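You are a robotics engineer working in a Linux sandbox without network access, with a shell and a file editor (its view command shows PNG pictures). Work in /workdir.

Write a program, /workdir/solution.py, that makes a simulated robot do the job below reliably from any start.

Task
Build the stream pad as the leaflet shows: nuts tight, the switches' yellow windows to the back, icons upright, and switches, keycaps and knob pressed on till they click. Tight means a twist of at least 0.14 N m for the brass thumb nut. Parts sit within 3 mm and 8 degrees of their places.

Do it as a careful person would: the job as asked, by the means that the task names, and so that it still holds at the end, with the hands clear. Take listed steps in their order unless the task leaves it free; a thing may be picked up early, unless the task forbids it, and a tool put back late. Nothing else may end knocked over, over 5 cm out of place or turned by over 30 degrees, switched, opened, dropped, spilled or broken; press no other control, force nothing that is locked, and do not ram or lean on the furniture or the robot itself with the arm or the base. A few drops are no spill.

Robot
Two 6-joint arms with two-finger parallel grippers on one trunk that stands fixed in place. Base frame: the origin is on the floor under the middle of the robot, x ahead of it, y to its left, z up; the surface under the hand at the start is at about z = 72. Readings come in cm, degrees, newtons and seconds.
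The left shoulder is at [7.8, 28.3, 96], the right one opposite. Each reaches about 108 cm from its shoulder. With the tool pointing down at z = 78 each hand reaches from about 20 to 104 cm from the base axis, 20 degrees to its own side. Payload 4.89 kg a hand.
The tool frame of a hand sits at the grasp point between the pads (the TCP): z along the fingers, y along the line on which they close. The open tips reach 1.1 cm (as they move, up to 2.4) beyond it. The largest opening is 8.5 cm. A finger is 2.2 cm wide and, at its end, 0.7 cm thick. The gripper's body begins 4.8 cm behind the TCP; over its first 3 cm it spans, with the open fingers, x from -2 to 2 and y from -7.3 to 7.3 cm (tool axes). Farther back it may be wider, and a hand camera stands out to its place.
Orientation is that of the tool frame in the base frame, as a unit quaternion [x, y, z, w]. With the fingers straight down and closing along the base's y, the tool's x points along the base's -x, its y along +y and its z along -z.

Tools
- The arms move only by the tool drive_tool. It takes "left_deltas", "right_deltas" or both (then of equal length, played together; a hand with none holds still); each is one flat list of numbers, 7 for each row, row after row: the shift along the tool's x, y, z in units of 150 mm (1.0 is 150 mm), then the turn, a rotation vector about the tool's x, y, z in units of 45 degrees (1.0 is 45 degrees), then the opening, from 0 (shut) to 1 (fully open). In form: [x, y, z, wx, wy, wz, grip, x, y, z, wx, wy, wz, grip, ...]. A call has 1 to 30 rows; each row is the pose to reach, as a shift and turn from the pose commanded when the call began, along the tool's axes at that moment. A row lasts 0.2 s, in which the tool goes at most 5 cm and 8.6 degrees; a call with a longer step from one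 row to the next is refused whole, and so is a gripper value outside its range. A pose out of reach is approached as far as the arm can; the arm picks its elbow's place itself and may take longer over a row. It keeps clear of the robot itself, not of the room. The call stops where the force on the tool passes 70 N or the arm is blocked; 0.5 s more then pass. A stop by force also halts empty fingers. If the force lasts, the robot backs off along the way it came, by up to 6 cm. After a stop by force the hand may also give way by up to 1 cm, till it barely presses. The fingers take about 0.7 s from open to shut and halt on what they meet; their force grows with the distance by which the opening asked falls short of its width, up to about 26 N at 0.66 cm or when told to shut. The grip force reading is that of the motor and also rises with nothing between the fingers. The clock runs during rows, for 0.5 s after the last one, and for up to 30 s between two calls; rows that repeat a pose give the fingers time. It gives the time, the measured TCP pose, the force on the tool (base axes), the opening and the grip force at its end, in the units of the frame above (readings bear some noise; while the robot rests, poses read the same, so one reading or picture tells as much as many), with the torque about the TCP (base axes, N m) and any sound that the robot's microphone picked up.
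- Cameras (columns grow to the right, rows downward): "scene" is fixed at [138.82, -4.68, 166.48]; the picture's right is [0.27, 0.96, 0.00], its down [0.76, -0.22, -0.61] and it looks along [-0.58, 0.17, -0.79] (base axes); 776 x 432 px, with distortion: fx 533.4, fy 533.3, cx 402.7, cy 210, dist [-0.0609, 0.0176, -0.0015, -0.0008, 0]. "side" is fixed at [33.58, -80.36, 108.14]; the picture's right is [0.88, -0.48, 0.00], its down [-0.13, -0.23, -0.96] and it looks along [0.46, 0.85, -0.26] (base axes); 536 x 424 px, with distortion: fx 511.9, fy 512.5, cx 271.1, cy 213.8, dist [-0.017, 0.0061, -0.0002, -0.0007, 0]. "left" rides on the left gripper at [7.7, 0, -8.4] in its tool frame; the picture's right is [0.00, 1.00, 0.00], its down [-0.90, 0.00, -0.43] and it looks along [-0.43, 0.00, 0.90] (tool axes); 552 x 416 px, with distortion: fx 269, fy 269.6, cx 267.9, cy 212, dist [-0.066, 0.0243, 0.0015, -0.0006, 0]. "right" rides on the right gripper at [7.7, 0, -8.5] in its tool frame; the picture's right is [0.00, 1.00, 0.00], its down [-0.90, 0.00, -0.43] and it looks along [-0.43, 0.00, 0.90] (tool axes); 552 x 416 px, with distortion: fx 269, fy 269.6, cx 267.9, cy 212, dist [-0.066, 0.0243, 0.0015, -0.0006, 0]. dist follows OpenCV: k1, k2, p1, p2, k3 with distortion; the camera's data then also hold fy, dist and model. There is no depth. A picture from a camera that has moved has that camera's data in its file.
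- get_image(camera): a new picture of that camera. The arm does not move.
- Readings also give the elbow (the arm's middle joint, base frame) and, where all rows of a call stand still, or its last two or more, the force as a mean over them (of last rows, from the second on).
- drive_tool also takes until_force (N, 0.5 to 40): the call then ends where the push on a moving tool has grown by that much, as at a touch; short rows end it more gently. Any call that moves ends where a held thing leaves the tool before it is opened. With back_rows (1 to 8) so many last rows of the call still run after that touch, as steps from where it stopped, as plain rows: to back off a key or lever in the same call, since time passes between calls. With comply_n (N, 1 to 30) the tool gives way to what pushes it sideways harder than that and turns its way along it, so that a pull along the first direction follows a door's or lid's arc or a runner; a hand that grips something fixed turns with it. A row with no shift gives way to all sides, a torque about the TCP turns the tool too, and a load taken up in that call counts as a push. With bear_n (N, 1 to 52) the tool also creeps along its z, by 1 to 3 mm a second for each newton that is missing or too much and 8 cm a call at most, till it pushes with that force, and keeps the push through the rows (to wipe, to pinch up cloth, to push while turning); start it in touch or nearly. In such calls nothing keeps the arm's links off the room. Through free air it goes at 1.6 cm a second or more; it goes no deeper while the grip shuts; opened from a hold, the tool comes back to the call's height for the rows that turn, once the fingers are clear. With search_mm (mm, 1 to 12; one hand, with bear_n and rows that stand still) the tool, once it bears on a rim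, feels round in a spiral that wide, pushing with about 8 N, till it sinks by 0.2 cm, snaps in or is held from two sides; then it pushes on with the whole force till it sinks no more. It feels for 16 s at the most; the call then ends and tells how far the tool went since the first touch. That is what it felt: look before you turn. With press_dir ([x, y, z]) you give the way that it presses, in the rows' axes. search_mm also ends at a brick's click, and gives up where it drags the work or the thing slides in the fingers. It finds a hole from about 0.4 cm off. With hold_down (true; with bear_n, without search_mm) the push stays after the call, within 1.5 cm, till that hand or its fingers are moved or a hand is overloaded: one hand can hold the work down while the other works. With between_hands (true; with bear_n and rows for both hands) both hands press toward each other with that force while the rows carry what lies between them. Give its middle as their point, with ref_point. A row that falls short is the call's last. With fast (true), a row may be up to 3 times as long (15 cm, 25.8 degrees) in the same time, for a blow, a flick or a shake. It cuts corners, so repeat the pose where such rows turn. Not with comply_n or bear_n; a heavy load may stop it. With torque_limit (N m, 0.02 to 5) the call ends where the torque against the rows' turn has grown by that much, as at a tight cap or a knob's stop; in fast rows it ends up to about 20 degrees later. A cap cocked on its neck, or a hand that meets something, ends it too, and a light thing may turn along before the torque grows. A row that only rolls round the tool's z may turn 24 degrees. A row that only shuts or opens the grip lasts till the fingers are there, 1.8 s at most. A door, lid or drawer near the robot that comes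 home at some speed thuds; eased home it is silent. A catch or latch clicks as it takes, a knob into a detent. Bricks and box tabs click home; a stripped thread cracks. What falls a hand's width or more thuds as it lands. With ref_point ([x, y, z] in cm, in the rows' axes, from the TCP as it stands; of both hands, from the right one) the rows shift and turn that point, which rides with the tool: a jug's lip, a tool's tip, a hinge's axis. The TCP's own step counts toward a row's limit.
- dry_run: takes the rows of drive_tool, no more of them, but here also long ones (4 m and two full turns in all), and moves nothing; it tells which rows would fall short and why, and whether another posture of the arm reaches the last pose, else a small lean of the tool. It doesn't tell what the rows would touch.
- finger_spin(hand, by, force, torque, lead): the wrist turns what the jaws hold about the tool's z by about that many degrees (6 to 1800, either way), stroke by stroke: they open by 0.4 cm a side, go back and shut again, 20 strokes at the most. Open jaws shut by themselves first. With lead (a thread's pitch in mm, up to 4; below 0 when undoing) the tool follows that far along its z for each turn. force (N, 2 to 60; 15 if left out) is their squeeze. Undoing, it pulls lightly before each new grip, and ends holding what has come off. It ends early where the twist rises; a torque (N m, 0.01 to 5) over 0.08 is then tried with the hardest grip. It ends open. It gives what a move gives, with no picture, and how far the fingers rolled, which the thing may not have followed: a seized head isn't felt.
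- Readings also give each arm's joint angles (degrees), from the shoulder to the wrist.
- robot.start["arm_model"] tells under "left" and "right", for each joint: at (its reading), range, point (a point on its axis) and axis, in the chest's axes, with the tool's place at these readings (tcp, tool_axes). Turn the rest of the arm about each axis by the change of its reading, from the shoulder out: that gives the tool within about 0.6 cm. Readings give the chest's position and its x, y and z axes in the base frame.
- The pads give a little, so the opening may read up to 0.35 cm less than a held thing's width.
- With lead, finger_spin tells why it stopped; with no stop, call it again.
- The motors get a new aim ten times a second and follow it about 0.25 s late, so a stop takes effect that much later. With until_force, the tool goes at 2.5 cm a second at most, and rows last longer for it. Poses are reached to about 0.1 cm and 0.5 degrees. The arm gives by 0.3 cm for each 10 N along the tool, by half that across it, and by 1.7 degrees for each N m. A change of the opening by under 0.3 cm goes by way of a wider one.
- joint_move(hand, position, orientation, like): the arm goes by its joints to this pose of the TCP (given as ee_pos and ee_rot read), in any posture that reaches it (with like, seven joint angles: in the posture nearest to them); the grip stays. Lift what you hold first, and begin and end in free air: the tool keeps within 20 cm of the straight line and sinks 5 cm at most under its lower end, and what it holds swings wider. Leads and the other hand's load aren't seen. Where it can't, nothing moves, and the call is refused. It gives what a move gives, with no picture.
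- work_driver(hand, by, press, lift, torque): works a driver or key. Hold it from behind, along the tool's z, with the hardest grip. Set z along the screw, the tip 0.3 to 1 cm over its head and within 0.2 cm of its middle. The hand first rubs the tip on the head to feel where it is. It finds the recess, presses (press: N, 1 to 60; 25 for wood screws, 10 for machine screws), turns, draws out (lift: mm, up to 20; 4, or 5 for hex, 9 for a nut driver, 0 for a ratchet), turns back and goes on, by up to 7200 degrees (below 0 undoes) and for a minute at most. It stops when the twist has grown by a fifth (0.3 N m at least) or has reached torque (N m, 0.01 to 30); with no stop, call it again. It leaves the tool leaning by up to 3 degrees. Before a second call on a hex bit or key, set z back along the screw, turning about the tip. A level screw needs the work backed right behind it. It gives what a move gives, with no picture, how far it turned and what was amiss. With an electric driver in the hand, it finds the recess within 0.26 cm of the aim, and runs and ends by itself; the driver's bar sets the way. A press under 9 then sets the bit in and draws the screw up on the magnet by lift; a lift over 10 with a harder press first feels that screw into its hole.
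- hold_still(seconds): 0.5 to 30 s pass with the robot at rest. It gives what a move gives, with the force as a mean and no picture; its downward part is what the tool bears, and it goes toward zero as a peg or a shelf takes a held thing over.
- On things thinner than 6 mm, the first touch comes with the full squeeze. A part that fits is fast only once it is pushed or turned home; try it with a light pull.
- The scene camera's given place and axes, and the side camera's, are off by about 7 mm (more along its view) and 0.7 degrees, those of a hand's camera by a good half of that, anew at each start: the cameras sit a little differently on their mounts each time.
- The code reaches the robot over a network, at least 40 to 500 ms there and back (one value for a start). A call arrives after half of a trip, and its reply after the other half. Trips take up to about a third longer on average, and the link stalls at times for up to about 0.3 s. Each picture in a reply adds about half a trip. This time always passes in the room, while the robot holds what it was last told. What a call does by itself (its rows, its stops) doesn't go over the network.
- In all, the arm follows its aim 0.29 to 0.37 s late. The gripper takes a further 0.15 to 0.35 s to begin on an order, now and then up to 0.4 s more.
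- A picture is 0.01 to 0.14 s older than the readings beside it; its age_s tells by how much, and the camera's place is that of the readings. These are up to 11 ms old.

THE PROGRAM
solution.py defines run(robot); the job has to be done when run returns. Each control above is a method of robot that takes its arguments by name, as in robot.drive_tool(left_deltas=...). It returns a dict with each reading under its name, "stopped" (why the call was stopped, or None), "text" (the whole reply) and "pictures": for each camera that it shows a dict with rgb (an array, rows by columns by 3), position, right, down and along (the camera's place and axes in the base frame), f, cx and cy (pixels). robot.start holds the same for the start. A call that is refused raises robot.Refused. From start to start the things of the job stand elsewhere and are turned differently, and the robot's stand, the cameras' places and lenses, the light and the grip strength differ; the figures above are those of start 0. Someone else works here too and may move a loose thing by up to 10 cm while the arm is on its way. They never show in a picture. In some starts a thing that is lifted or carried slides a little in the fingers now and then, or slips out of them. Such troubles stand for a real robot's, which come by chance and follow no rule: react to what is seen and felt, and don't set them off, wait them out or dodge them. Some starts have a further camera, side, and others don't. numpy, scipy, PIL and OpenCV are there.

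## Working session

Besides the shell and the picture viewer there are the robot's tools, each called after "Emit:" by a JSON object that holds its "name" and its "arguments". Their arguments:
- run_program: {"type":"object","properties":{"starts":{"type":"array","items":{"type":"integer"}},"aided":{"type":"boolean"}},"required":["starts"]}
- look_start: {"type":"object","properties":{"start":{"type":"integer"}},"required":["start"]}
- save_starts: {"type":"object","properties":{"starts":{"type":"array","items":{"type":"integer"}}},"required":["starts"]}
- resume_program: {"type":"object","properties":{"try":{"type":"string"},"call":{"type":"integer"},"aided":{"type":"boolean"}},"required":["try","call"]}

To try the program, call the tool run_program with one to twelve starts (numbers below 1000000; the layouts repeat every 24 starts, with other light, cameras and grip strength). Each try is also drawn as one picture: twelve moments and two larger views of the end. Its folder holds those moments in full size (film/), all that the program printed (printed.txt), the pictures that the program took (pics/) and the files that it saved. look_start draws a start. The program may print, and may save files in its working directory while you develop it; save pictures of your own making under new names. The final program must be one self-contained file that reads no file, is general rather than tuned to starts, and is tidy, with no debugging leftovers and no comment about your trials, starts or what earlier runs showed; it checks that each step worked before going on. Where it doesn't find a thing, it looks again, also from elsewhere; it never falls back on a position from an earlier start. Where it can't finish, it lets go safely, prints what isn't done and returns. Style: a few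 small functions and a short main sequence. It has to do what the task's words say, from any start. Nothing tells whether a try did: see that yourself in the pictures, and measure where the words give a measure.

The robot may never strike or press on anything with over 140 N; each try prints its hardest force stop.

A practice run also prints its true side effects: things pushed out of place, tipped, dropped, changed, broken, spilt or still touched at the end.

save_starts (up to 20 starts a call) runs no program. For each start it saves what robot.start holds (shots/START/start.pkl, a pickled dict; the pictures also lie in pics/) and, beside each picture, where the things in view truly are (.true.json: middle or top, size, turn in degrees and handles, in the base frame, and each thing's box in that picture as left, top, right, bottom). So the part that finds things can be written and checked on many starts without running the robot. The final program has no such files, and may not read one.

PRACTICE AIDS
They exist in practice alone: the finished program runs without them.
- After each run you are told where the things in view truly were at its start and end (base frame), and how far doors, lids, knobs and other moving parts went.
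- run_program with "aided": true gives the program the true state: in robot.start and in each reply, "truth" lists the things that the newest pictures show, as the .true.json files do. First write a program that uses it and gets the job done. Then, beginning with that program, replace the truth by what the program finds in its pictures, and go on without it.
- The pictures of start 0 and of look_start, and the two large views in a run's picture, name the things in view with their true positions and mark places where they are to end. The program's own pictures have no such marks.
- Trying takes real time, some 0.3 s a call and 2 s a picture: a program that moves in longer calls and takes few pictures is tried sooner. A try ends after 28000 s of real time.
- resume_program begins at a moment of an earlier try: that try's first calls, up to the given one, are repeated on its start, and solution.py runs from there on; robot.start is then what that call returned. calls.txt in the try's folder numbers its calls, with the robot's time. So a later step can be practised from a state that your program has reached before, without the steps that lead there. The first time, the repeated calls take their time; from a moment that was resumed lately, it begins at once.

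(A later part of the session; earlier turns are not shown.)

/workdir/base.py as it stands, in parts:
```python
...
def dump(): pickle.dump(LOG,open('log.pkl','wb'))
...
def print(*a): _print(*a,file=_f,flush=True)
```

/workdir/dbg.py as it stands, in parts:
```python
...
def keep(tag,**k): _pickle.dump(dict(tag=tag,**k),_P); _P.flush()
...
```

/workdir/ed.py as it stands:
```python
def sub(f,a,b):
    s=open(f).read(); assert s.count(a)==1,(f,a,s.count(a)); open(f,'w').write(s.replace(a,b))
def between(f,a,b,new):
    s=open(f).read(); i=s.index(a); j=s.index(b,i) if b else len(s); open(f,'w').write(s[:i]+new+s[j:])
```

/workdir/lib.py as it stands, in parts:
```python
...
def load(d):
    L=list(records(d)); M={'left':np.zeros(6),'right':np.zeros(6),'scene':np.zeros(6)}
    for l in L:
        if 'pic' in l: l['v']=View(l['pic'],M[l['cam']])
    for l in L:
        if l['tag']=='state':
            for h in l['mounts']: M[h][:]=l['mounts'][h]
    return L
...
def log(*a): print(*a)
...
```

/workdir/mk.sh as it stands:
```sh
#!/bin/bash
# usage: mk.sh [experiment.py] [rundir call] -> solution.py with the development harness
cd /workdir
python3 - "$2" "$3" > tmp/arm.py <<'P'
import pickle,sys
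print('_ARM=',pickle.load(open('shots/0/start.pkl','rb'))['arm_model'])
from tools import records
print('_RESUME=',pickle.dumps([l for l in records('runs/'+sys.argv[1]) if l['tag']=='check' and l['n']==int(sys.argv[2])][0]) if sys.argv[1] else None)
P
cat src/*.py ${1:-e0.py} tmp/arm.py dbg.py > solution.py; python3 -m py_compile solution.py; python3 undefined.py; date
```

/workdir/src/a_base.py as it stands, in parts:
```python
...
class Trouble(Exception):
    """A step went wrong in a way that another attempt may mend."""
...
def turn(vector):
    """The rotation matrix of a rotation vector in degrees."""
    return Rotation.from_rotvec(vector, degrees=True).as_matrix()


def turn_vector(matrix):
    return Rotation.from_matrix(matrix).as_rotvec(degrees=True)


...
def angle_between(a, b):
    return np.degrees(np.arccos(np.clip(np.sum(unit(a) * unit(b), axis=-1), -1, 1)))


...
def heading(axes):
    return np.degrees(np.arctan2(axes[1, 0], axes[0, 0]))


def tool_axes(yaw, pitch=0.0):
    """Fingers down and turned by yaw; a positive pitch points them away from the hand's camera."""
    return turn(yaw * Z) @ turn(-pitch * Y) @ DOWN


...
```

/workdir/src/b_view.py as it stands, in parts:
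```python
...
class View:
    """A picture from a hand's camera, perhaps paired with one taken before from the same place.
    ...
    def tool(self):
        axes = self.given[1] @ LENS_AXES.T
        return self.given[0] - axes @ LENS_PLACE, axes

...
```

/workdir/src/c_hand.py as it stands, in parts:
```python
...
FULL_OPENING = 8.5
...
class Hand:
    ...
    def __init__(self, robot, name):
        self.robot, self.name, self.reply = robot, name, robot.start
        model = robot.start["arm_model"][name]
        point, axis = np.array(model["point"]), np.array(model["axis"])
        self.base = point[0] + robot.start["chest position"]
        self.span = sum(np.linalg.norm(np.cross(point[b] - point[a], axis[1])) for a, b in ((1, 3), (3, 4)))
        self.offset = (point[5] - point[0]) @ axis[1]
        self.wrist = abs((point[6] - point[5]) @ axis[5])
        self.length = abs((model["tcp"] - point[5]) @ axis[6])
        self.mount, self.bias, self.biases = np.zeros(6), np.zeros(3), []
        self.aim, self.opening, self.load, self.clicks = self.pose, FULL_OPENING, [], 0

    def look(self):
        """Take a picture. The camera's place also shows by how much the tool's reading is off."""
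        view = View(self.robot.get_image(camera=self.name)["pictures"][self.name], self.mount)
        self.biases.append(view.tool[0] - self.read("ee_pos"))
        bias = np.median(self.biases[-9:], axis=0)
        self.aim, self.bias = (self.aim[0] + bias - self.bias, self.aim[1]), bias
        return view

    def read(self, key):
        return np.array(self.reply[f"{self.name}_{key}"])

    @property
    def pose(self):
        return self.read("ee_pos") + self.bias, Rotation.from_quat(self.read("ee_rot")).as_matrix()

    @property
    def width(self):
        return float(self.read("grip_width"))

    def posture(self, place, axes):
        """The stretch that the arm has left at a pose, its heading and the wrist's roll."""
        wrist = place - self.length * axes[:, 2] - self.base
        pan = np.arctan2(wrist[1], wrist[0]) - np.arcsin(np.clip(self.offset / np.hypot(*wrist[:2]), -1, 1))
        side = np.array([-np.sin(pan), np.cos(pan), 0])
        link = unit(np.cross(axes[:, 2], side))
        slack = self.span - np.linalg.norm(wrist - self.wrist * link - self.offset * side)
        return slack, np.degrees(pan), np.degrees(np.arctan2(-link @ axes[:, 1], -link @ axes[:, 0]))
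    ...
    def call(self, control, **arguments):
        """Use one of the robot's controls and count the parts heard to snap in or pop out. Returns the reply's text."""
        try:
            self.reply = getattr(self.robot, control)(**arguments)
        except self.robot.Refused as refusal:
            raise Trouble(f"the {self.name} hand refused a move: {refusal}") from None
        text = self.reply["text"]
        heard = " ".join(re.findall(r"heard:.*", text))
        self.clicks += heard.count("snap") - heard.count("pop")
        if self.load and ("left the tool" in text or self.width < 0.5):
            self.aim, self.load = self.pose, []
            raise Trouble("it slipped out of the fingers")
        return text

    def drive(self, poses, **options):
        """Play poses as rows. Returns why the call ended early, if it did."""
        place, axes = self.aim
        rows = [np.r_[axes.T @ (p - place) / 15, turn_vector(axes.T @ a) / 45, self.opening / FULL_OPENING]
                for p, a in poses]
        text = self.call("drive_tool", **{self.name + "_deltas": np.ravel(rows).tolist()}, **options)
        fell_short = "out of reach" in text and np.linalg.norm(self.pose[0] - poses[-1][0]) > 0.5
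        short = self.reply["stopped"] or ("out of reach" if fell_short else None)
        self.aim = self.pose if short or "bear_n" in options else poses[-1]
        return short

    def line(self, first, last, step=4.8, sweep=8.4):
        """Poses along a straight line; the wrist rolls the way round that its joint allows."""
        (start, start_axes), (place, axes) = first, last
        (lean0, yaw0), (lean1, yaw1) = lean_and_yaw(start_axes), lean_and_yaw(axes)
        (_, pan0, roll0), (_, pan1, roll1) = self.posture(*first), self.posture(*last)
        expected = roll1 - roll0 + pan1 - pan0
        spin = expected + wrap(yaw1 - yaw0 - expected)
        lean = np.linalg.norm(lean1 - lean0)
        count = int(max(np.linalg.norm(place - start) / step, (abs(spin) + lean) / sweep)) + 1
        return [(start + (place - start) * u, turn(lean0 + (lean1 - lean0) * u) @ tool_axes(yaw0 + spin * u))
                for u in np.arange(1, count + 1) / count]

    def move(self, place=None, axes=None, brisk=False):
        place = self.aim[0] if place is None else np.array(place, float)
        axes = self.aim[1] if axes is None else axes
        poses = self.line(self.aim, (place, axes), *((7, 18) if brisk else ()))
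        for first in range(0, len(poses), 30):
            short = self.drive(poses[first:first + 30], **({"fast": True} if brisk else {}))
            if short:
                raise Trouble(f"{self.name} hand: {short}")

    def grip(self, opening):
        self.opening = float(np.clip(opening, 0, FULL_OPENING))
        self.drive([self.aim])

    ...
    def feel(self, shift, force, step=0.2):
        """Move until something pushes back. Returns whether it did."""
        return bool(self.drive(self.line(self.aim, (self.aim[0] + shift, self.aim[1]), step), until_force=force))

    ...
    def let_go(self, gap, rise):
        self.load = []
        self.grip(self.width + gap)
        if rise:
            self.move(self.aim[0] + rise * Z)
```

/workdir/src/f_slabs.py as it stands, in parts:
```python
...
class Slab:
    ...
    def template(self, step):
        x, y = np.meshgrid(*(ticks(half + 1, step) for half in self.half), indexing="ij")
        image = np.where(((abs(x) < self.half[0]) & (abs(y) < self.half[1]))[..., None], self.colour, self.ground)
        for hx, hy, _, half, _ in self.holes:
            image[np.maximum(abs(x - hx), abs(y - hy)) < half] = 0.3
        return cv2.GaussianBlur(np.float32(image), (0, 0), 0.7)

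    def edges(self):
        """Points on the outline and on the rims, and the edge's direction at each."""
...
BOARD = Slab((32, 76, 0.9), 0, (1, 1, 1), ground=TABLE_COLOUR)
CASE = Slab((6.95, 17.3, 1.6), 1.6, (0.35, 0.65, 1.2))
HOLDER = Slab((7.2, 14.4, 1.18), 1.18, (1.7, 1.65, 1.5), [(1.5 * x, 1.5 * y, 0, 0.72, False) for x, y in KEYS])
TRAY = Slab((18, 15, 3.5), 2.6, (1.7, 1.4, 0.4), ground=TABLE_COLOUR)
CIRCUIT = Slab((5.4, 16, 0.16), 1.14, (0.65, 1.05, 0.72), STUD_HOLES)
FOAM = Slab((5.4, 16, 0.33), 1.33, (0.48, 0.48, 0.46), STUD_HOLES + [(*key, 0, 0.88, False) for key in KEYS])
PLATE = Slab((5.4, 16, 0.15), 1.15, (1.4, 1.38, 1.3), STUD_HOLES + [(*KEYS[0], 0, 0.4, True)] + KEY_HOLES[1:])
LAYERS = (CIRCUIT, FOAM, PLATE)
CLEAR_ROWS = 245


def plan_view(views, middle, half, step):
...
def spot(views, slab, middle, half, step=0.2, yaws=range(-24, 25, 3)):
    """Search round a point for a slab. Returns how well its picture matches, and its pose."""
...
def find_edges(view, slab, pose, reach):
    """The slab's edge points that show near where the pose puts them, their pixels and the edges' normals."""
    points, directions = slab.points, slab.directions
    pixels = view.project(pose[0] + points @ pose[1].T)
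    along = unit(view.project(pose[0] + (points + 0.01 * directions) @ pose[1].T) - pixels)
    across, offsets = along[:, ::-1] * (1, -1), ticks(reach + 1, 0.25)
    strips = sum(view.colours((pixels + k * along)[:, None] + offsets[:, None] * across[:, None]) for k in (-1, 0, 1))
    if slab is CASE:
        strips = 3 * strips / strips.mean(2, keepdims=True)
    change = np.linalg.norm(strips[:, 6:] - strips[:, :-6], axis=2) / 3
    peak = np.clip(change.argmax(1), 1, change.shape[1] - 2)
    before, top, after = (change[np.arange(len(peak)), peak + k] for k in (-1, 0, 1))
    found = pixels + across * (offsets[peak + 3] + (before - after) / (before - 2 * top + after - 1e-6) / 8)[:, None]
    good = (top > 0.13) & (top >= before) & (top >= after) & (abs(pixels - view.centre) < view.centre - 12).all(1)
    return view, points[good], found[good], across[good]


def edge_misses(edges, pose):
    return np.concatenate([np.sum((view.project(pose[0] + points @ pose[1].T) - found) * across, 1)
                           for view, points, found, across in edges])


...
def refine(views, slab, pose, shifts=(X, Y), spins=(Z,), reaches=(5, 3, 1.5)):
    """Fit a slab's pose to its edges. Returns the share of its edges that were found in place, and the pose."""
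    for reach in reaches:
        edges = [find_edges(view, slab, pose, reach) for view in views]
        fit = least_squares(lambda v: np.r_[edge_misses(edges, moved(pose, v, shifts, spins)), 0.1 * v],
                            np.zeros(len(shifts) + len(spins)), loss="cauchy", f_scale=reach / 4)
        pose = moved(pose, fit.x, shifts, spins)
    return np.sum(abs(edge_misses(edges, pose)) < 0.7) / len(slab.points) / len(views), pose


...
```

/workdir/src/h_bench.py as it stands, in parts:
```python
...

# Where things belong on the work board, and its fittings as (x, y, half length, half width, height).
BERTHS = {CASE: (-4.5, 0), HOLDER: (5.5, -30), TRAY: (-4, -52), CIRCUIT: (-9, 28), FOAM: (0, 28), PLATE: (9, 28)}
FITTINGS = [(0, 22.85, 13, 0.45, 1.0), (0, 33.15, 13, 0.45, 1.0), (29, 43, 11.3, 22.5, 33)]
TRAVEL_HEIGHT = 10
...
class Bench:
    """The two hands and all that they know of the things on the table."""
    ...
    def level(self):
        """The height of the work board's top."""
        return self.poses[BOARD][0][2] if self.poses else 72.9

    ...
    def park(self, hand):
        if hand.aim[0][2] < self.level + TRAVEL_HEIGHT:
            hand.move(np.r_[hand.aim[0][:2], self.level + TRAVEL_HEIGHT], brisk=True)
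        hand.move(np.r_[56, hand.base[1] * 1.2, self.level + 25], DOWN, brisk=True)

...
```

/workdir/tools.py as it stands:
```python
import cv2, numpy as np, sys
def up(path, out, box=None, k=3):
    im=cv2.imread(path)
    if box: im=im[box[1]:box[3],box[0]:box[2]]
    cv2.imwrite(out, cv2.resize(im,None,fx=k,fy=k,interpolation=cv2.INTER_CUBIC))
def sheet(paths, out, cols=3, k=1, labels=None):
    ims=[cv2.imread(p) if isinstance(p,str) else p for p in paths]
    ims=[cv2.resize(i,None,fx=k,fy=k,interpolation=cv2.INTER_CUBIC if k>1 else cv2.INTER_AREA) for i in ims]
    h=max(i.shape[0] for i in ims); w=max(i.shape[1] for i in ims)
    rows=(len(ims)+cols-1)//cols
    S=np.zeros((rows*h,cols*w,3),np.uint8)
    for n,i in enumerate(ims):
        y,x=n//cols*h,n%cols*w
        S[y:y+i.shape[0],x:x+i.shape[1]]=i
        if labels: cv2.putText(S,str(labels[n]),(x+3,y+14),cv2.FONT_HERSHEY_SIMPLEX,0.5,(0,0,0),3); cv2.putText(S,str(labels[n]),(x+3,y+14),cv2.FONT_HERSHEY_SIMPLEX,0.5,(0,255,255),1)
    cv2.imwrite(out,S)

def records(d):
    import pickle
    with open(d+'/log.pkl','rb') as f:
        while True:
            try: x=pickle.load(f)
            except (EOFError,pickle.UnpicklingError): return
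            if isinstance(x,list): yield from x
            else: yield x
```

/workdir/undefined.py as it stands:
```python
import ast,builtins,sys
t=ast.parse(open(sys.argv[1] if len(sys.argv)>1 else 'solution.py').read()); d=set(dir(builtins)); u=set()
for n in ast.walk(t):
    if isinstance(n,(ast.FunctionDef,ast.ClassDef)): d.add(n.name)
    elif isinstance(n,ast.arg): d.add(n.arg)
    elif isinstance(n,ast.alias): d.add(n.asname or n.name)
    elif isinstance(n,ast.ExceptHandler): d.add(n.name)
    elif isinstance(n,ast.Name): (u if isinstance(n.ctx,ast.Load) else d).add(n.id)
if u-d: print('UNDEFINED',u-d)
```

View /workdir/tmp/a.png

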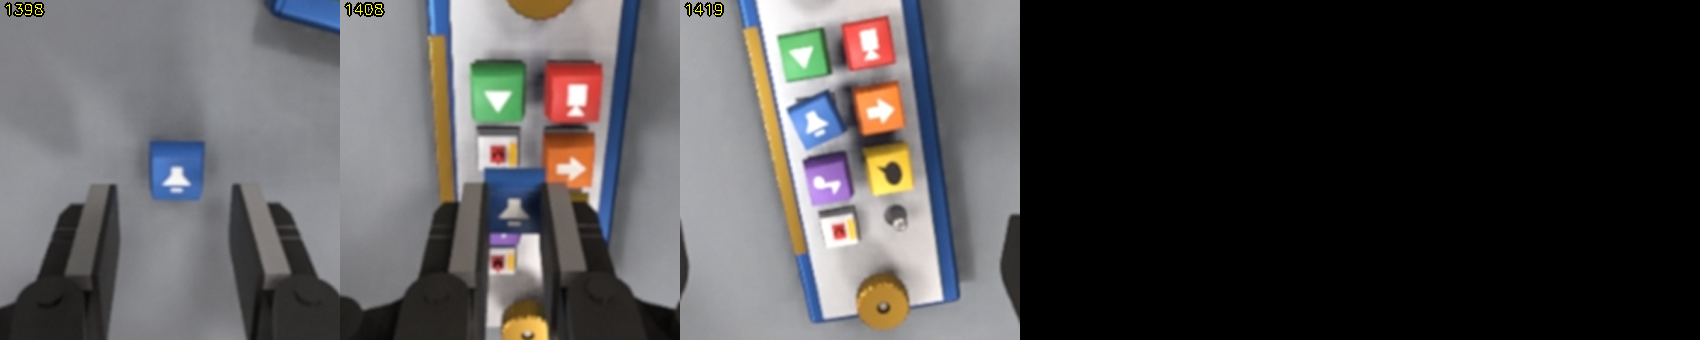

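```bash
cd /workdir && cat > t38.py <<'E'
from lib import *
import re,glob
rows=pickle.load(open('tmp/holds.pkl','rb'))
out={}
for d,n,kind,pic,m,p,R,x in rows:
    v=View(pic,m); T=v.tool[1]
    out.setdefault(d[-2:],[]).append('%s%.1f/%.1f'%('',angle_between(T[:,2],-Z),(heading(T)+45)%90-45 if kind not in('nut','knob') else 0))
for k,v in out.items(): print(k,' '.join(v))
for d in sorted(glob.glob('runs/024_start*')):
    e=[]
    for l in open(d+'/log.txt',errors='ignore'):
        q=re.match(r"(\d+) . ([lr]) t\d+ +\[(.*?)\]",l)
        if q:
            p=np.array(q[3].split(),float)
            if abs(p[0]-56)<2 and p[2]>95: e.append((q[1],q[2],np.linalg.norm((p-(56,np.sign(p[1])*50.3,97.87)))))
    print(d[-2:],'max %.2f'%max(x[2] for x in e),[(a,b,round(float(c),1)) for a,b,c in e if c>.6])
E
OMP_NUM_THREADS=1 python3 t38.py | cut -c1-420
```

```text
13 0.3/0.0 0.2/0.0 0.2/1.9 0.2/1.6 0.5/1.4 0.2/1.5 0.1/1.7 0.2/1.6 0.0/1.7 0.2/1.5 0.1/1.8 0.2/1.4 0.1/1.4 0.2/1.4 0.4/2.0 0.2/2.0 0.3/2.0 0.3/1.9 0.3/1.5 0.3/1.8 0.4/1.7 0.4/2.0 0.4/0.0
15 0.3/0.0 0.1/0.0 0.3/-0.1 0.3/0.4 0.2/0.2 0.2/0.4 0.2/0.2 0.2/0.2 0.3/0.6 0.2/0.5 0.2/0.3 0.2/0.8 0.3/0.2 0.0/0.2 0.3/0.5 0.3/0.5 0.2/0.6 0.4/0.0
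17 0.2/0.0 0.3/0.0 0.2/-0.9 0.1/-1.1 0.2/-0.8 0.3/-1.2 0.3/-0.8 0.2/-0.9 0.4/-1.0 0.1/-1.0 0.3/-0.9 0.4/-0.8 0.2/-1.1 0.2/-1.1 0.2/-1.1 0.3/-0.8 0.1/0.0
18 0.2/0.0 0.2/0.0 0.4/1.2 0.2/1.3 0.1/1.1 0.1/0.8 0.3/1.0 0.4/1.3 0.5/1.2 0.2/1.1 0.3/1.2 0.3/1.1 0.4/1.0 0.2/1.2 0.3/1.2 0.3/1.2 0.3/1.2 0.5/0.0
19 0.2/0.0 0.1/0.0 0.2/-0.5 0.2/-0.7 0.3/-0.4 0.1/-0.3 0.2/-0.1 0.1/-0.0 0.4/0.1 0.4/-0.3 0.3/-0.3 0.4/-0.1 0.2/-0.1 0.4/0.0 0.2/-0.0
20 0.4/0.0 0.2/0.0 0.1/-0.3 0.3/-0.2 0.2/-0.4 0.1/-0.1 0.3/0.0 0.1/-0.6 0.2/-0.3 0.1/-0.3 0.2/-0.4 0.3/-0.4 0.1/-0.4 0.1/-0.4 0.2/-0.6 0.2/-0.6 0.1/0.0
21 0.2/0.0 0.2/0.0 0.2/1.1 0.1/0.9 0.2/1.4 0.0/0.9 0.1/1.4 0.2/1.7 0.2/1.3 0.3/1.6 0.3/1.2 0.3/1.0 0.4/1.3 0.4/1.4 0.2/1.1 0.2/1.3 0.2/0.0
23 0.4/0.0 0.2/0.0 0.3/-1.1 0.1/-1.4 0.2/-1.4 0.4/-1.2 0.2/-1.0 0.3/-0.9 0.1/-1.3 0.2/-1.5 0.3/-1.4 0.2/-1.2 0.2/-1.9 0.1/-1.2 0.4/-1.5 0.2/-1.8 0.5/0.0 0.2/0.0
24 0.1/0.0 0.1/0.0 0.4/0.5 0.4/0.8 0.2/0.6 0.3/0.4 0.2/0.6 0.2/0.8 0.2/0.2 0.6/0.5 0.3/0.9 0.6/0.6 0.2/0.8 0.8/1.1 0.7/0.7 0.1/1.0 1.0/0.0
13 max 0.95 [('730', 'r', 0.7), ('919', 'l', 0.7), ('945', 'l', 0.7), ('978', 'r', 0.9), ('985', 'l', 0.9), ('1011', 'l', 0.8), ('1053', 'l', 0.7), ('1079', 'l', 0.8), ('1118', 'l', 0.7), ('1144', 'l', 0.8), ('1575', 'r', 0.8)]
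14 max 0.42 []
15 max 0.90 [('1041', 'l', 0.8), ('1216', 'r', 0.8), ('1277', 'r', 0.9), ('1354', 'r', 0.9)]
16 max 0.33 []
17 max 0.47 []
18 max 1.53 [('266', 'r', 0.6), ('555', 'r', 0.6), ('621', 'r', 0.6), ('662', 'r', 0.9), ('747', 'r', 0.8), ('821', 'r', 1.2), ('862', 'r', 1.5), ('903', 'r', 1.5)]
19 max 0.64 [('970', 'l', 0.6)]
20 max 0.79 [('391', 'r', 0.8), ('660', 'l', 0.6)]
21 max 0.89 [('339', 'l', 0.8), ('434', 'l', 0.7), ('458', 'l', 0.9), ('484', 'l', 0.8), ('576', 'l', 0.6), ('1016', 'l', 0.6)]
22 max 0.26 []
23 max 0.68 [('631', 'l', 0.7), ('962', 'l', 0.6), ('1023', 'r', 0.6)]
24 max 1.30 [('523', 'l', 0.6), ('833', 'r', 0.7), ('840', 'l', 0.7), ('1037', 'r', 0.7), ('1082', 'r', 0.8), ('1168', 'r', 1.0), ('1190', 'r', 0.9), ('1300', 'r', 0.6), ('1377', 'r', 1.0), ('1417', 'r', 1.1), ('1462', 'r', 1.3), ('1509', 'r', 1.2), ('1602', 'r', 0.6)]
```

```bash
cd /workdir && cp -r src src_v20 && cat > e26.py <<'E'
def run(robot):
    b=Bench(robot); rng=np.random.default_rng(1); R=[]
    def note(h,tag):
        p,a=h.pose; R.append((h.name,tag,*(p-h.aim[0]),*turn_vector(a@h.aim[1].T)))
    for h,side in ((b.right,-1),(b.left,1)):
        b.park(b.left if h is b.right else b.right)
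        for k in range(9):
            b.park(h); note(h,'park')
            p=np.array([rng.uniform(70,86),rng.uniform(-8,8),84.]); a=tool_axes(-side*30+rng.uniform(-120,120))
            h.move(p+4*Z,a,brisk=k%2); note(h,'far')
            h.move(p+1.6*Z); note(h,'down')
            h.move(p); note(h,'down2')
            for j in range(3): h.move(h.aim[0]+rng.normal(0,.05,3)); note(h,'small')
            h.feel(-.45*Z,2.5,.1); note(h,'feel')
            h.grip(2+k%2); note(h,'grip')
            h.move(h.aim[0]+.15*Z); note(h,'up.15')
            h.move(h.aim[0]+3*Z); note(h,'up')
    keep('R',R=R)
E
./mk.sh e26.py
```

```text
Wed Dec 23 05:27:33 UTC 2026
```

Emit:
{"name": "run_program", "arguments": {"starts": [24,18], "aided": true}}

```text
start 24: the program ran to its end; ended at 44 s after 25 calls; force stops 0; side effects: none; picture: runs/025_start24/film.png
truly, at the start (base frame, cm): pad circuit board middle [71.7, 29.5, 74.8], turned -90.0 degrees; plate foam middle [80.7, 29.5, 74.1], turned -90.0 degrees; switch plate middle [89.7, 29.5, 74.0], turned -90.0 degrees; brass thumb nut middle [96.5, 13.2, 73.6], turned 162.0 degrees; brass thumb nut middle [89.1, 18.5, 73.6], turned 162.0 degrees; hot swap switch middle [88.7, -38.3, 72.8], turned 12.0 degrees; hot swap switch middle [94.2, -30.5, 73.7], turned -167.0 degrees; hot swap switch middle [80.5, -24.8, 73.7], turned 144.0 degrees; hot swap switch middle [93.0, -10.4, 73.7], turned 143.0 degrees; hot swap switch middle [63.6, -28.3, 72.8], turned 163.0 degrees; hot swap switch middle [94.4, 2.8, 73.7], turned 178.0 degrees; hot swap switch middle [98.9, -19.0, 72.8], turned -23.0 degrees; red icon keycap middle [71.1, -34.2, 73.4], turned 67.0 degrees; orange icon keycap middle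 [102.2, 10.9, 72.5], turned 179.0 degrees; yellow icon keycap middle [66.8, 6.3, 73.4], turned 79.0 degrees; green icon keycap middle [79.2, -17.9, 73.4], turned 143.0 degrees
truly, at the end (base frame, cm): pad circuit board middle [71.7, 29.5, 74.8], turned -90.0 degrees; plate foam middle [80.7, 29.5, 74.1], turned -90.0 degrees; switch plate middle [89.7, 29.5, 74.0], turned -90.0 degrees; brass thumb nut middle [96.5, 13.2, 73.6], turned 162.0 degrees; brass thumb nut middle [89.1, 18.5, 73.6], turned 162.0 degrees; hot swap switch middle [88.7, -38.3, 72.8], turned 12.0 degrees; hot swap switch middle [94.2, -30.5, 73.7], turned -167.0 degrees; hot swap switch middle [80.5, -24.8, 73.7], turned 144.0 degrees; hot swap switch middle [93.0, -10.4, 73.7], turned 143.0 degrees; hot swap switch middle [63.6, -28.3, 72.8], turned 163.0 degrees; hot swap switch middle [94.4, 2.8, 73.7], turned 178.0 degrees; hot swap switch middle [98.9, -19.0, 72.8], turned -23.0 degrees; red icon keycap middle [71.1, -34.2, 73.4], turned 67.0 degrees; orange icon keycap middle [102.2, 10.9, 72.5], turned 179.0 degrees; yellow icon keycap middle [66.8, 6.3, 73.4], turned 79.0 degrees; green icon keycap middle [79.2, -17.9, 73.4], turned 143.0 degrees
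<run_path>.Trouble: right hand: out of reach

start 18: the program ran to its end; ended at 302 s after 169 calls; force stops 0; side effects: none; picture: runs/025_start18/film.png
truly, at the start (base frame, cm): pad circuit board middle [71.7, 29.5, 74.8], turned -90.0 degrees; plate foam middle [80.7, 29.5, 74.1], turned -90.0 degrees; switch plate middle [89.7, 29.5, 74.0], turned -90.0 degrees; brass thumb nut middle [65.4, 8.1, 73.6], turned -146.0 degrees; brass thumb nut middle [80.7, 14.7, 73.6], turned 28.0 degrees; hot swap switch middle [71.3, -16.0, 73.7], turned -161.0 degrees; hot swap switch middle [85.8, -4.2, 73.7], turned -104.0 degrees; hot swap switch middle [82.6, -16.0, 73.7], turned -14.0 degrees; hot swap switch middle [67.7, -15.9, 73.7], turned -101.0 degrees; hot swap switch middle [94.7, -0.1, 73.7], turned 155.0 degrees; hot swap switch middle [91.9, -38.5, 72.8], turned -173.0 degrees; hot swap switch middle [95.2, -13.1, 73.7], turned -2.0 degrees; red icon keycap middle [70.1, 2.1, 73.4], turned 22.0 degrees; orange icon keycap middle [67.2, -20.5, 73.4], turned -67.0 degrees; yellow icon keycap middle [67.6, -5.7, 73.4], turned 31.0 degrees; green icon keycap middle [76.6, -11.3, 73.4], turned -116.0 degrees
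truly, at the end (base frame, cm): pad circuit board middle [71.7, 29.5, 74.8], turned -90.0 degrees; plate foam middle [80.7, 29.5, 74.1], turned -90.0 degrees; switch plate middle [89.7, 29.5, 74.0], turned -90.0 degrees; brass thumb nut middle [65.4, 8.1, 73.6], turned -146.0 degrees; brass thumb nut middle [80.7, 14.7, 73.6], turned 28.0 degrees; hot swap switch middle [71.3, -16.0, 73.7], turned -161.0 degrees; hot swap switch middle [85.8, -4.2, 73.7], turned -104.0 degrees; hot swap switch middle [82.6, -16.0, 73.7], turned -14.0 degrees; hot swap switch middle [67.7, -15.9, 73.7], turned -101.0 degrees; hot swap switch middle [94.7, -0.1, 73.7], turned 155.0 degrees; hot swap switch middle [91.9, -38.5, 72.8], turned -173.0 degrees; hot swap switch middle [95.2, -13.1, 73.7], turned -2.0 degrees; red icon keycap middle [70.1, 2.1, 73.4], turned 22.0 degrees; orange icon keycap middle [67.2, -20.5, 73.4], turned -67.0 degrees; yellow icon keycap middle [67.6, -5.7, 73.4], turned 31.0 degrees; green icon keycap middle [76.6, -11.3, 73.4], turned -116.0 degrees
<run_path>.Trouble: left hand: out of reach
```

```bash
cd /workdir && sed -i 's/rng.uniform(70,86),rng.uniform(-8,8)/rng.uniform(66,76),side*rng.uniform(0,10)/; s/            h.move(h.aim\[0\]+3\*Z); note(h,.up.)/&; keep("R",R=R)/' e26.py && ./mk.sh e26.py
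```

```text
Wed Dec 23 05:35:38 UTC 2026
```

Emit:
{"name": "run_program", "arguments": {"starts": [24], "aided": true}}

```text
start 24: the program ran to its end; ended at 325 s after 200 calls; force stops 0; side effects: none; picture: runs/026_start24/film.png
truly, at the start (base frame, cm): pad circuit board middle [71.7, 29.5, 74.8], turned -90.0 degrees; plate foam middle [80.7, 29.5, 74.1], turned -90.0 degrees; switch plate middle [89.7, 29.5, 74.0], turned -90.0 degrees; brass thumb nut middle [96.5, 13.2, 73.6], turned 162.0 degrees; brass thumb nut middle [89.1, 18.5, 73.6], turned 162.0 degrees; hot swap switch middle [88.7, -38.3, 72.8], turned 12.0 degrees; hot swap switch middle [94.2, -30.5, 73.7], turned -167.0 degrees; hot swap switch middle [80.5, -24.8, 73.7], turned 144.0 degrees; hot swap switch middle [93.0, -10.4, 73.7], turned 143.0 degrees; hot swap switch middle [63.6, -28.3, 72.8], turned 163.0 degrees; hot swap switch middle [94.4, 2.8, 73.7], turned 178.0 degrees; hot swap switch middle [98.9, -19.0, 72.8], turned -23.0 degrees; red icon keycap middle [71.1, -34.2, 73.4], turned 67.0 degrees; orange icon keycap middle [102.2, 10.9, 72.5], turned 179.0 degrees; yellow icon keycap middle [66.8, 6.3, 73.4], turned 79.0 degrees; green icon keycap middle [79.2, -17.9, 73.4], turned 143.0 degrees
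truly, at the end (base frame, cm): pad circuit board middle [71.7, 29.5, 74.8], turned -90.0 degrees; plate foam middle [80.7, 29.5, 74.1], turned -90.0 degrees; switch plate middle [89.7, 29.5, 74.0], turned -90.0 degrees; brass thumb nut middle [96.5, 13.2, 73.6], turned 162.0 degrees; brass thumb nut middle [89.1, 18.5, 73.6], turned 162.0 degrees; hot swap switch middle [88.7, -38.3, 72.8], turned 12.0 degrees; hot swap switch middle [94.2, -30.5, 73.7], turned -167.0 degrees; hot swap switch middle [80.5, -24.8, 73.7], turned 144.0 degrees; hot swap switch middle [93.0, -10.4, 73.7], turned 143.0 degrees; hot swap switch middle [63.6, -28.3, 72.8], turned 163.0 degrees; hot swap switch middle [94.4, 2.8, 73.7], turned 178.0 degrees; hot swap switch middle [98.9, -19.0, 72.8], turned -23.0 degrees; red icon keycap middle [71.1, -34.2, 73.4], turned 67.0 degrees; orange icon keycap middle [102.2, 10.9, 72.5], turned 179.0 degrees; yellow icon keycap middle [66.8, 6.3, 73.4], turned 79.0 degrees; green icon keycap middle [79.2, -17.9, 73.4], turned 143.0 degrees
```

```bash
cd /workdir && cat > t39.py <<'E'
from lib import *
R=[l for l in records(sys.argv[1]) if l['tag']=='R'][-1]['R']
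for r in R[:34]: print(r[0][0],'%-6s'%r[1],np.array(r[2:5]),np.array(r[5:]))
E=np.array([r[2:] for r in R]).reshape(-1,11,6); D=np.diff(E,axis=1)
for k in range(10): print(R[k+1][1],'mean',D[:,k].mean(0),'sd',D[:,k].std(0))
print(E[:,0,:3])
for a,b in((4,5),(4,6),(4,7),(3,7),(2,7),(1,7)): print(a,b,(E[:,a]-E[:,b]).std(0))
E
OMP_NUM_THREADS=1 python3 t39.py runs/026_start24
```

```text
r park   [-0.25  0.1  -0.08] [ 0.34 -0.11 -0.  ]
r far    [0.14 0.04 0.01] [ 0.1  -0.05 -0.04]
r down   [0.03 0.1  0.04] [ 0.    0.   -0.04]
r down2  [0.03 0.26 0.08] [ 0.    0.   -0.04]
r small  [0.04 0.13 0.08] [ 0.    0.   -0.04]
r small  [0.06 0.11 0.05] [ 0.    0.   -0.04]
r small  [0.05 0.11 0.02] [ 0.    0.   -0.04]
r feel   [-0.    0.01  0.02] [ 0.    0.   -0.04]
r grip   [-0.    0.01  0.04] [ 0.    0.   -0.04]
r up.15  [ 0.06 -0.06 -0.02] [ 0.    0.   -0.04]
r up     [ 0.03 -0.07  0.04] [ 0.    0.   -0.04]
r park   [0.01 0.08 0.04] [ 0.46 -0.23 -0.11]
r far    [-0.06 -0.23 -0.13] [ 0.24  0.08 -0.02]
r down   [-0.1  -0.17 -0.12] [ 0.23 -0.03 -0.02]
r down2  [-0.04 -0.05 -0.12] [ 0.13  0.1  -0.02]
r small  [-0.06 -0.06 -0.09] [ 0.23 -0.03 -0.02]
r small  [-0.02 -0.04 -0.09] [ 0.23 -0.03 -0.02]
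r small  [-0.02  0.04 -0.03] [ 0.23 -0.03 -0.02]
r feel   [-0.01  0.04  0.09] [ 0.23 -0.03 -0.02]
r grip   [-0.01  0.04  0.09] [ 0.23 -0.03 -0.02]
r up.15  [-0.01  0.04 -0.06] [ 0.23 -0.03 -0.02]
r up     [-0.1   0.05 -0.02] [ 0.23 -0.03 -0.02]
r park   [-0.06  0.14  0.42] [ 0.34 -0.23 -0.11]
r far    [0.02 0.13 0.14] [-0.11 -0.04 -0.27]
r down   [-0.1   0.12  0.  ] [-0.11 -0.04 -0.27]
r down2  [-0.07 -0.02  0.06] [-0.11 -0.04 -0.16]
r small  [-0.04 -0.03  0.05] [-0.11 -0.04 -0.16]
r small  [-0.    0.04  0.09] [-0.11 -0.04 -0.16]
r small  [0.05 0.04 0.06] [-0.11 -0.04 -0.27]
r feel   [ 0.09 -0.03  0.03] [-0.11 -0.04 -0.16]
r grip   [ 0.09 -0.04  0.02] [-0.11 -0.04 -0.27]
r up.15  [ 0.1  -0.01 -0.02] [-0.11 -0.04 -0.27]
r up     [-0.07 -0.03  0.04] [-0.11 -0.04 -0.27]
r park   [ 0.38 -0.12  0.  ] [ 0.23 -0.23 -0.23]
far mean [-0.03 -0.05  0.05 -0.    0.2  -0.05] sd [0.17 0.23 0.2  0.31 0.25 0.15]
down mean [-0.03  0.   -0.02  0.02  0.   -0.01] sd [0.09 0.1  0.1  0.09 0.05 0.04]
down2 mean [-0.   -0.01 -0.02 -0.    0.01  0.01] sd [0.05 0.1  0.06 0.03 0.03 0.02]
small mean [ 0.02 -0.   -0.02 -0.   -0.01  0.  ] sd [0.05 0.06 0.05 0.04 0.04 0.  ]
small mean [ 0.    0.02 -0.01  0.   -0.   -0.  ] sd [0.04 0.04 0.05 0.   0.   0.  ]
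small mean [-0.01  0.01  0.01  0.01  0.   -0.01] sd [0.06 0.05 0.05 0.02 0.01 0.02]
feel mean [ 0.02 -0.01  0.03 -0.01 -0.    0.01] sd [0.05 0.07 0.07 0.02 0.01 0.02]
grip mean [-0.   -0.    0.01 -0.   -0.   -0.01] sd [0.   0.01 0.01 0.   0.   0.02]
up.15 mean [ 0.01  0.   -0.03  0.    0.    0.  ] sd [0.03 0.03 0.05 0.   0.   0.  ]
up mean [-0.05 -0.   -0.01 -0.    0.01 -0.  ] sd [0.08 0.09 0.07 0.   0.04 0.  ]
[[-0.25  0.1  -0.08]
 [ 0.01  0.08  0.04]
 [-0.06  0.14  0.42]
 [ 0.38 -0.12  0.  ]
 [ 0.08  0.01  0.01]
 [ 0.09  0.36 -0.32]
 [ 0.13  0.13  0.05]
 [ 0.12  0.08 -0.17]
 [-0.17  0.24 -0.03]
 [ 0.1  -0.02  0.04]
 [ 0.   -0.21  0.1 ]
 [-0.12  0.19  0.05]
 [ 0.21 -0.02  0.14]
 [ 0.11  0.08  0.14]
 [ 0.03 -0.08 -0.07]
 [ 0.16 -0.2  -0.04]
 [ 0.03  0.17 -0.07]
 [ 0.    0.06  0.08]]
4 5 [0.04 0.04 0.05 0.   0.   0.  ]
4 6 [0.05 0.06 0.06 0.02 0.01 0.02]
4 7 [0.07 0.09 0.08 0.   0.   0.  ]
3 7 [0.08 0.12 0.1  0.04 0.04 0.  ]
2 7 [0.09 0.15 0.09 0.02 0.01 0.02]
1 7 [0.11 0.17 0.13 0.09 0.05 0.05]
```

```bash
cd /workdir && cat > t40.py <<'E'
from lib import *
import glob,re,collections
S=collections.defaultdict(list); K=[]
for d in sorted(glob.glob('runs/024_start*')):
    txt=open(d+'/log.txt',errors='ignore').read()
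    loc={int(m[1]):(float(m[2]),np.array(m[3].split(),float),np.array(m[4].split(),float)) for m in re.finditer(r'(\d+) pic left.*\n(?:!   level.*\n)*! locate ([\d.]+) \[(.*?)\] \[(.*?)\]',txt)}
    lay={int(m[1]) for m in re.finditer(r'(\d+) pic left.*\n!   level',txt)}
    pics=[];k=0
    for l in records(d):
        if l['tag']=='state': M=l['mounts']
        if l['tag']=='check': nl=len(l['layers'])
        if 'pic' in l:
            pics=pics[-2:]+[l]
            if l['n'] in loc:
                k+=1
                if l['n'] not in lay and k%5: continue
                sh,p,r=loc[l['n']]; slab=LAYERS[nl] if l['n'] in lay else CASE; name=['pcb','foam','plate'][nl] if l['n'] in lay else 'case'
                V=[View(q['pic'],M[q['cam']]) for q in pics]; pose=(p,turn(r))
                found=np.zeros(2)
                for v in V:
                    e=find_edges(v,slab,pose,1.5); ok=abs(edge_misses([e],pose))<.7
                    idx=[np.argmin(np.linalg.norm(slab.points-q,axis=1)) for q in e[1][ok]]
                    found+=(slab.directions[idx,:2]**2).sum(0)
                found/=3*(slab.directions[:,:2]**2).sum(0)
                bad=d[-2:] in('14','16')
                S[name,bad].append([sh,*found,found.min(),np.sqrt(found.prod())])
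                if l['n'] in lay: K.append((d,l['n'],name,[(q['pic'],M[q['cam']]) for q in pics],pose,sh))
                if (bad and l['n']<120) or sh<.3 and not bad: print(d[-2:],l['n'],name,sh,found,p)
for k,v in S.items():
    if not k[1]: print(k,len(v),'min',np.min(v,0),'p10',np.percentile(v,10,axis=0),'med',np.median(v,0))
pickle.dump(K,open('tmp/layers.pkl','wb'))
E
OMP_NUM_THREADS=1 python3 t40.py
```

```text
14 65 pcb 0.51 [0.   0.68] [71.53 42.23 74.01]
14 80 pcb 0.5 [0.02 0.66] [71.65 42.2  74.01]
14 94 case 0.49 [0.05 0.63] [76.09  9.54 74.47]
14 100 pcb 0.48 [0.02 0.65] [71.91 42.18 74.01]
16 65 pcb 0.93 [0.98 0.9 ] [71.68 29.57 74.  ]
16 86 pcb 0.34 [0.13 0.4 ] [75.33  2.94 74.03]
16 110 pcb 0.25 [0.25 0.24] [75.96  1.03 74.62]
21 164 plate 0.0 [0.1  0.12] [77.67  4.36 74.  ]
22 321 plate 0.12 [0.1  0.12] [80.71 10.39 74.18]
('pcb', False) 20 min [0.66 0.53 0.7  0.53 0.61] p10 [0.69 0.61 0.73 0.61 0.69] med [0.82 0.78 0.87 0.76 0.79]
('foam', False) 21 min [0.47 0.33 0.48 0.33 0.42] p10 [0.47 0.43 0.54 0.43 0.47] med [0.6  0.56 0.61 0.55 0.58]
('plate', False) 29 min [0.   0.1  0.12 0.1  0.11] p10 [0.79 0.79 0.79 0.76 0.79] med [0.92 0.89 0.93 0.88 0.9 ]
('case', False) 51 min [0.42 0.3  0.39 0.3  0.41] p10 [0.47 0.43 0.44 0.41 0.45] med [0.52 0.54 0.5  0.47 0.51]
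```

```bash
cd /workdir && cat > p1.py <<'E'
from ed import *
# ---- hand: moves count from the measured pose
f='src/c_hand.py'
sub(f,'''        self.aim, self.opening, self.load, self.clicks = self.pose, FULL_OPENING, [], 0
''','''        self.opening, self.load, self.clicks = FULL_OPENING, [], 0
''')
sub(f,'''        bias = np.median(self.biases[-9:], axis=0)
        self.aim, self.bias = (self.aim[0] + bias - self.bias, self.aim[1]), bias
''','''        self.bias = np.median(self.biases[-9:], axis=0)
''')
sub(f,'''    @property
    def pose(self):
        return self.read("ee_pos") + self.bias, Rotation.from_quat(self.read("ee_rot")).as_matrix()
''','''    @property
    def place(self):
        return self.read("ee_pos") + self.bias

    @property
    def axes(self):
        return Rotation.from_quat(self.read("ee_rot")).as_matrix()
''')
sub(f,'''            self.aim, self.load = self.pose, []
''','''            self.load = []
''')
between(f,'    def drive(self','    def line(self','''    def drive(self, poses, **options):
        """Play poses as rows. Returns why the call ended early, if it did."""
        place, axes = self.place, self.axes
        rows = [np.r_[axes.T @ (p - place) / 15, turn_vector(axes.T @ a) / 45, self.opening / FULL_OPENING]
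                for p, a in poses]
        text = self.call("drive_tool", **{self.name + "_deltas": np.ravel(rows).tolist()}, **options)
        fell_short = "out of reach" in text and np.linalg.norm(self.place - poses[-1][0]) > 1
        return self.reply["stopped"] or ("out of reach" if fell_short else None)

''')
sub(f,'step=4.8, sweep=8.4','step=4.2, sweep=7.8')
between(f,'    def move(self',None,'''    def move(self, place, axes=None, brisk=False):
        goal = place, self.axes if axes is None else axes
        poses = self.line((self.place, self.axes), goal, *((7, 18) if brisk else ()))
        for first in range(0, len(poses), 30):
            short = self.drive(poses[first:first + 30], **({"fast": True} if brisk else {}))
            if short:
                raise Trouble(f"{self.name} hand: {short}")

    def rise(self, height):
        self.move(self.place + height * Z)

    def grip(self, opening):
        self.opening = float(np.clip(opening, 0, FULL_OPENING))
        self.drive([(self.place, self.axes)])

    def settle(self, place, axes, within=0.05):
        """Move to a pose and take out what the arm misses it by, unless something is in the way."""
        for _ in range(4):
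            self.move(place, axes)
            if np.abs(place - self.place).max() < within or np.linalg.norm(self.read("contact_force")) > 3:
                break

    def feel(self, shift, force, step=0.2):
        """Move until something pushes back. Returns whether it did."""
        poses = self.line((self.place, self.axes), (self.place + shift, self.axes), step)
        return bool(self.drive(poses, until_force=force))

    def sink(self, place, force):
        """Go down to a place, unless something pushes back first."""
        for _ in range(3):
            if self.place[2] < place[2] + 0.05 or self.feel(place - self.place, force, 0.1):
                break

    def search(self, force=10):
        """Feel round for the hole under what the hand holds, and push it in."""
        self.drive([(self.place, self.axes)] * 3, bear_n=force, search_mm=3)

    def let_go(self, gap, height=3):
        self.load = []
        self.grip(self.width + gap)
        if height:
            self.rise(height)
''')
# ---- slabs
f='src/f_slabs.py'
sub(f,'''        for hx, hy, _, half, _ in self.holes:
            image[np.maximum(abs(x - hx), abs(y - hy)) < half] = 0.3
''','''        for hx, hy, _, half, _ in self.holes:
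            image[np.maximum(abs(x - hx), abs(y - hy)) < half] = 0.3
        for slab, (bx, by) in BERTHS.items() if self is BOARD else ():
            image[(abs(x - bx) < slab.half[0]) & (abs(y - by) < slab.half[1])] = slab.colour
''')
sub(f,'''LAYERS = (CIRCUIT, FOAM, PLATE)
''','''LAYERS = (CIRCUIT, FOAM, PLATE)
# Where things belong on the work board.
BERTHS = {CASE: (-4.5, 0), HOLDER: (5.5, -30), TRAY: (-4, -52), CIRCUIT: (-9, 28), FOAM: (0, 28), PLATE: (9, 28)}
''')
sub(f,'''The slab's edge points that show near where the pose puts them, their pixels and the edges' normals."""''','''Which of the slab's edge points show near where the pose puts them, their pixels and the edges' normals."""''')
sub(f,'strips / strips.mean(2, keepdims=True)','strips / (strips.mean(2, keepdims=True) + 0.01)')
sub(f,'    return view, points[good], found[good], across[good]','    return view, points[good], directions[good], found[good], across[good]')
sub(f,'for view, points, found, across in edges])','for view, points, _, found, across in edges])')
sub(f,'''Returns the share of its edges that were found in place, and the pose."""''','''Returns the share of those along and across found in place, and the pose."""''')
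sub(f,'''    return np.sum(abs(edge_misses(edges, pose)) < 0.7) / len(slab.points) / len(views), pose
''','''    in_place = np.concatenate([edge[2] for edge in edges])[abs(edge_misses(edges, pose)) < 0.7]
    shares = (in_place ** 2).sum(0)[:2] / (slab.directions ** 2).sum(0)[:2] / len(views)
    return np.sqrt(shares.prod()), pose
''')
f='src/h_bench.py'
between(f,'# Where things belong','FITTINGS =','''# The fixed things on and by the work board, as (x, y, half length, half width, height).
''')
E
python3 p1.py && cat > t41.py <<'E'
from lib import *
import glob
for d in sorted(glob.glob('runs/024_start*')+glob.glob('runs/019_start*')):
    V=[]
    for l in records(d):
        if 'pic' in l:
            V.append(View(l['pic'],np.zeros(6)))
            if len(V)==9: break
    m,p=spot(V, BOARD, np.array([80, 5, 72.9]), (30, 58), 0.3)
    print(d,round(m,2),p[0],heading(p[1]))
E
OMP_NUM_THREADS=1 python3 t41.py; grep -n 'aim\b\|\.pose\b' src/*.py | grep -v 'view.pose\|old.pose'
```

```text
runs/019_start1 0.72 [81.2 11.6 72.9] 0.0
runs/019_start10 0.69 [80.3  5.9 72.9] 0.0
runs/019_start11 0.74 [80.6  6.5 72.9] 0.0
runs/019_start12 0.68 [75.5 -3.4 72.9] 0.0
runs/019_start2 0.72 [80.6  1.4 72.9] 0.0
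runs/019_start3 0.7 [86.  -4.  72.9] 0.0
runs/019_start4 0.68 [75.5  6.5 72.9] 0.0
runs/019_start5 0.67 [75.5 -3.4 72.9] 0.0
runs/019_start6 0.71 [80.9  1.7 72.9] 0.0
runs/019_start7 0.66 [75.8 -3.4 72.9] 0.0
runs/019_start8 0.68 [75.8  6.8 72.9] 0.0
runs/019_start9 0.7 [80.9  0.8 72.9] 0.0
runs/024_start13 0.71 [80.9 11.3 72.9] 0.0
runs/024_start14 0.72 [80.9 11.3 72.9] 0.0
runs/024_start15 0.76 [86.3 16.7 72.9] 0.0
runs/024_start16 0.71 [80.6  2.  72.9] 0.0
runs/024_start17 0.74 [80.6  1.1 72.9] 0.0
runs/024_start18 0.75 [80.9  1.7 72.9] 0.0
runs/024_start19 0.69 [75.8 -3.7 72.9] 0.0
runs/024_start20 0.67 [76.1  6.8 72.9] 0.0
runs/024_start21 0.72 [80.6  1.7 72.9] 0.0
runs/024_start22 0.74 [80.9  1.4 72.9] 0.0
runs/024_start23 0.74 [80.6  1.4 72.9] 0.0
runs/024_start24 0.74 [80.9  1.7 72.9] 0.0
src/b_view.py:50:        place, axes = self.pose
src/h_bench.py:97:        if hand.aim[0][2] < self.level + TRAVEL_HEIGHT:
src/h_bench.py:98:            hand.move(np.r_[hand.aim[0][:2], self.level + TRAVEL_HEIGHT], brisk=True)
src/h_bench.py:108:            start, end = (np.r_[p[:2], max(p[2], height)] for p in (hand.aim[0], place))
src/h_bench.py:109:            if all(clearance(boxes, spheres, *pose) > 0.9 for pose in hand.line((start, hand.aim[1]), (end, axes), 1)):
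src/h_bench.py:111:        for pose in ((start, hand.aim[1]), (end, axes), (place, axes)):
src/h_bench.py:112:            if np.linalg.norm(hand.aim[0] - pose[0]) > 0.01 or not np.allclose(hand.aim[1], pose[1]):
src/h_bench.py:205:        views = self.views(hand, guess.place, angles[::1 if hand.posture(*hand.aim)[2] > 0 else -1])
src/i_grasp.py:99:    if hand.feel(place + 0.1 * Z - hand.pose[0], 4, 0.3):
src/i_grasp.py:100:        hand.move(hand.aim[0] + 0.1 * Z)
src/i_grasp.py:101:        if hand.pose[0][2] > place[2] + 0.75:
src/i_grasp.py:107:    grasp.offset = hand.pose[1].T @ (pose[0] - hand.pose[0]) * (1, 0, 1)
src/i_grasp.py:134:            way = np.linalg.norm(place - grasp.hand.aim[0])
src/j_steps.py:38:        log("! height", hand.pose[0] - place)
src/j_steps.py:39:        if hand.pose[0][2] > place[2] + 0.8:
src/j_steps.py:41:            log("! height", hand.pose[0] - place)
src/j_steps.py:42:        if hand.pose[0][2] < place[2] + 0.8:
src/j_steps.py:63:        (place, axes), height = grasp.held_at(*hand.pose), (stacked(bench, slab) if went else bench.berth(slab))[0][2]
src/j_steps.py:94:        log("! height", hand.pose[0] - place, bench.unlatched)
src/j_steps.py:97:        return hand.pose[0][2] < place[2] + (rim + depth) / 2
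src/j_steps.py:112:            hand.move(hand.aim[0] + 0.3 * Z)
src/j_steps.py:136:    hand.settle(np.r_[hand.pose[0][:2], bench.seat("nut", spot).place[2] + tip_reach(2.2) + 0.3], hand.aim[1])
src/j_steps.py:139:        hand.aim = hand.pose
src/j_steps.py:154:    axes = min((axes for axes in turns if hand.reaches(place, axes)), key=lambda axes: -np.trace(axes.T @ hand.aim[1]))
src/j_steps.py:159:    log("! pressed", kind, spot, force, hand.pose[0] - place, "unlatched", bench.unlatched)
src/k_main.py:39:            log("! TROUBLE", trouble, bench.busy.pose[0])
src/k_main.py:40:            bench.mishaps.append(bench.busy.pose[0])
```

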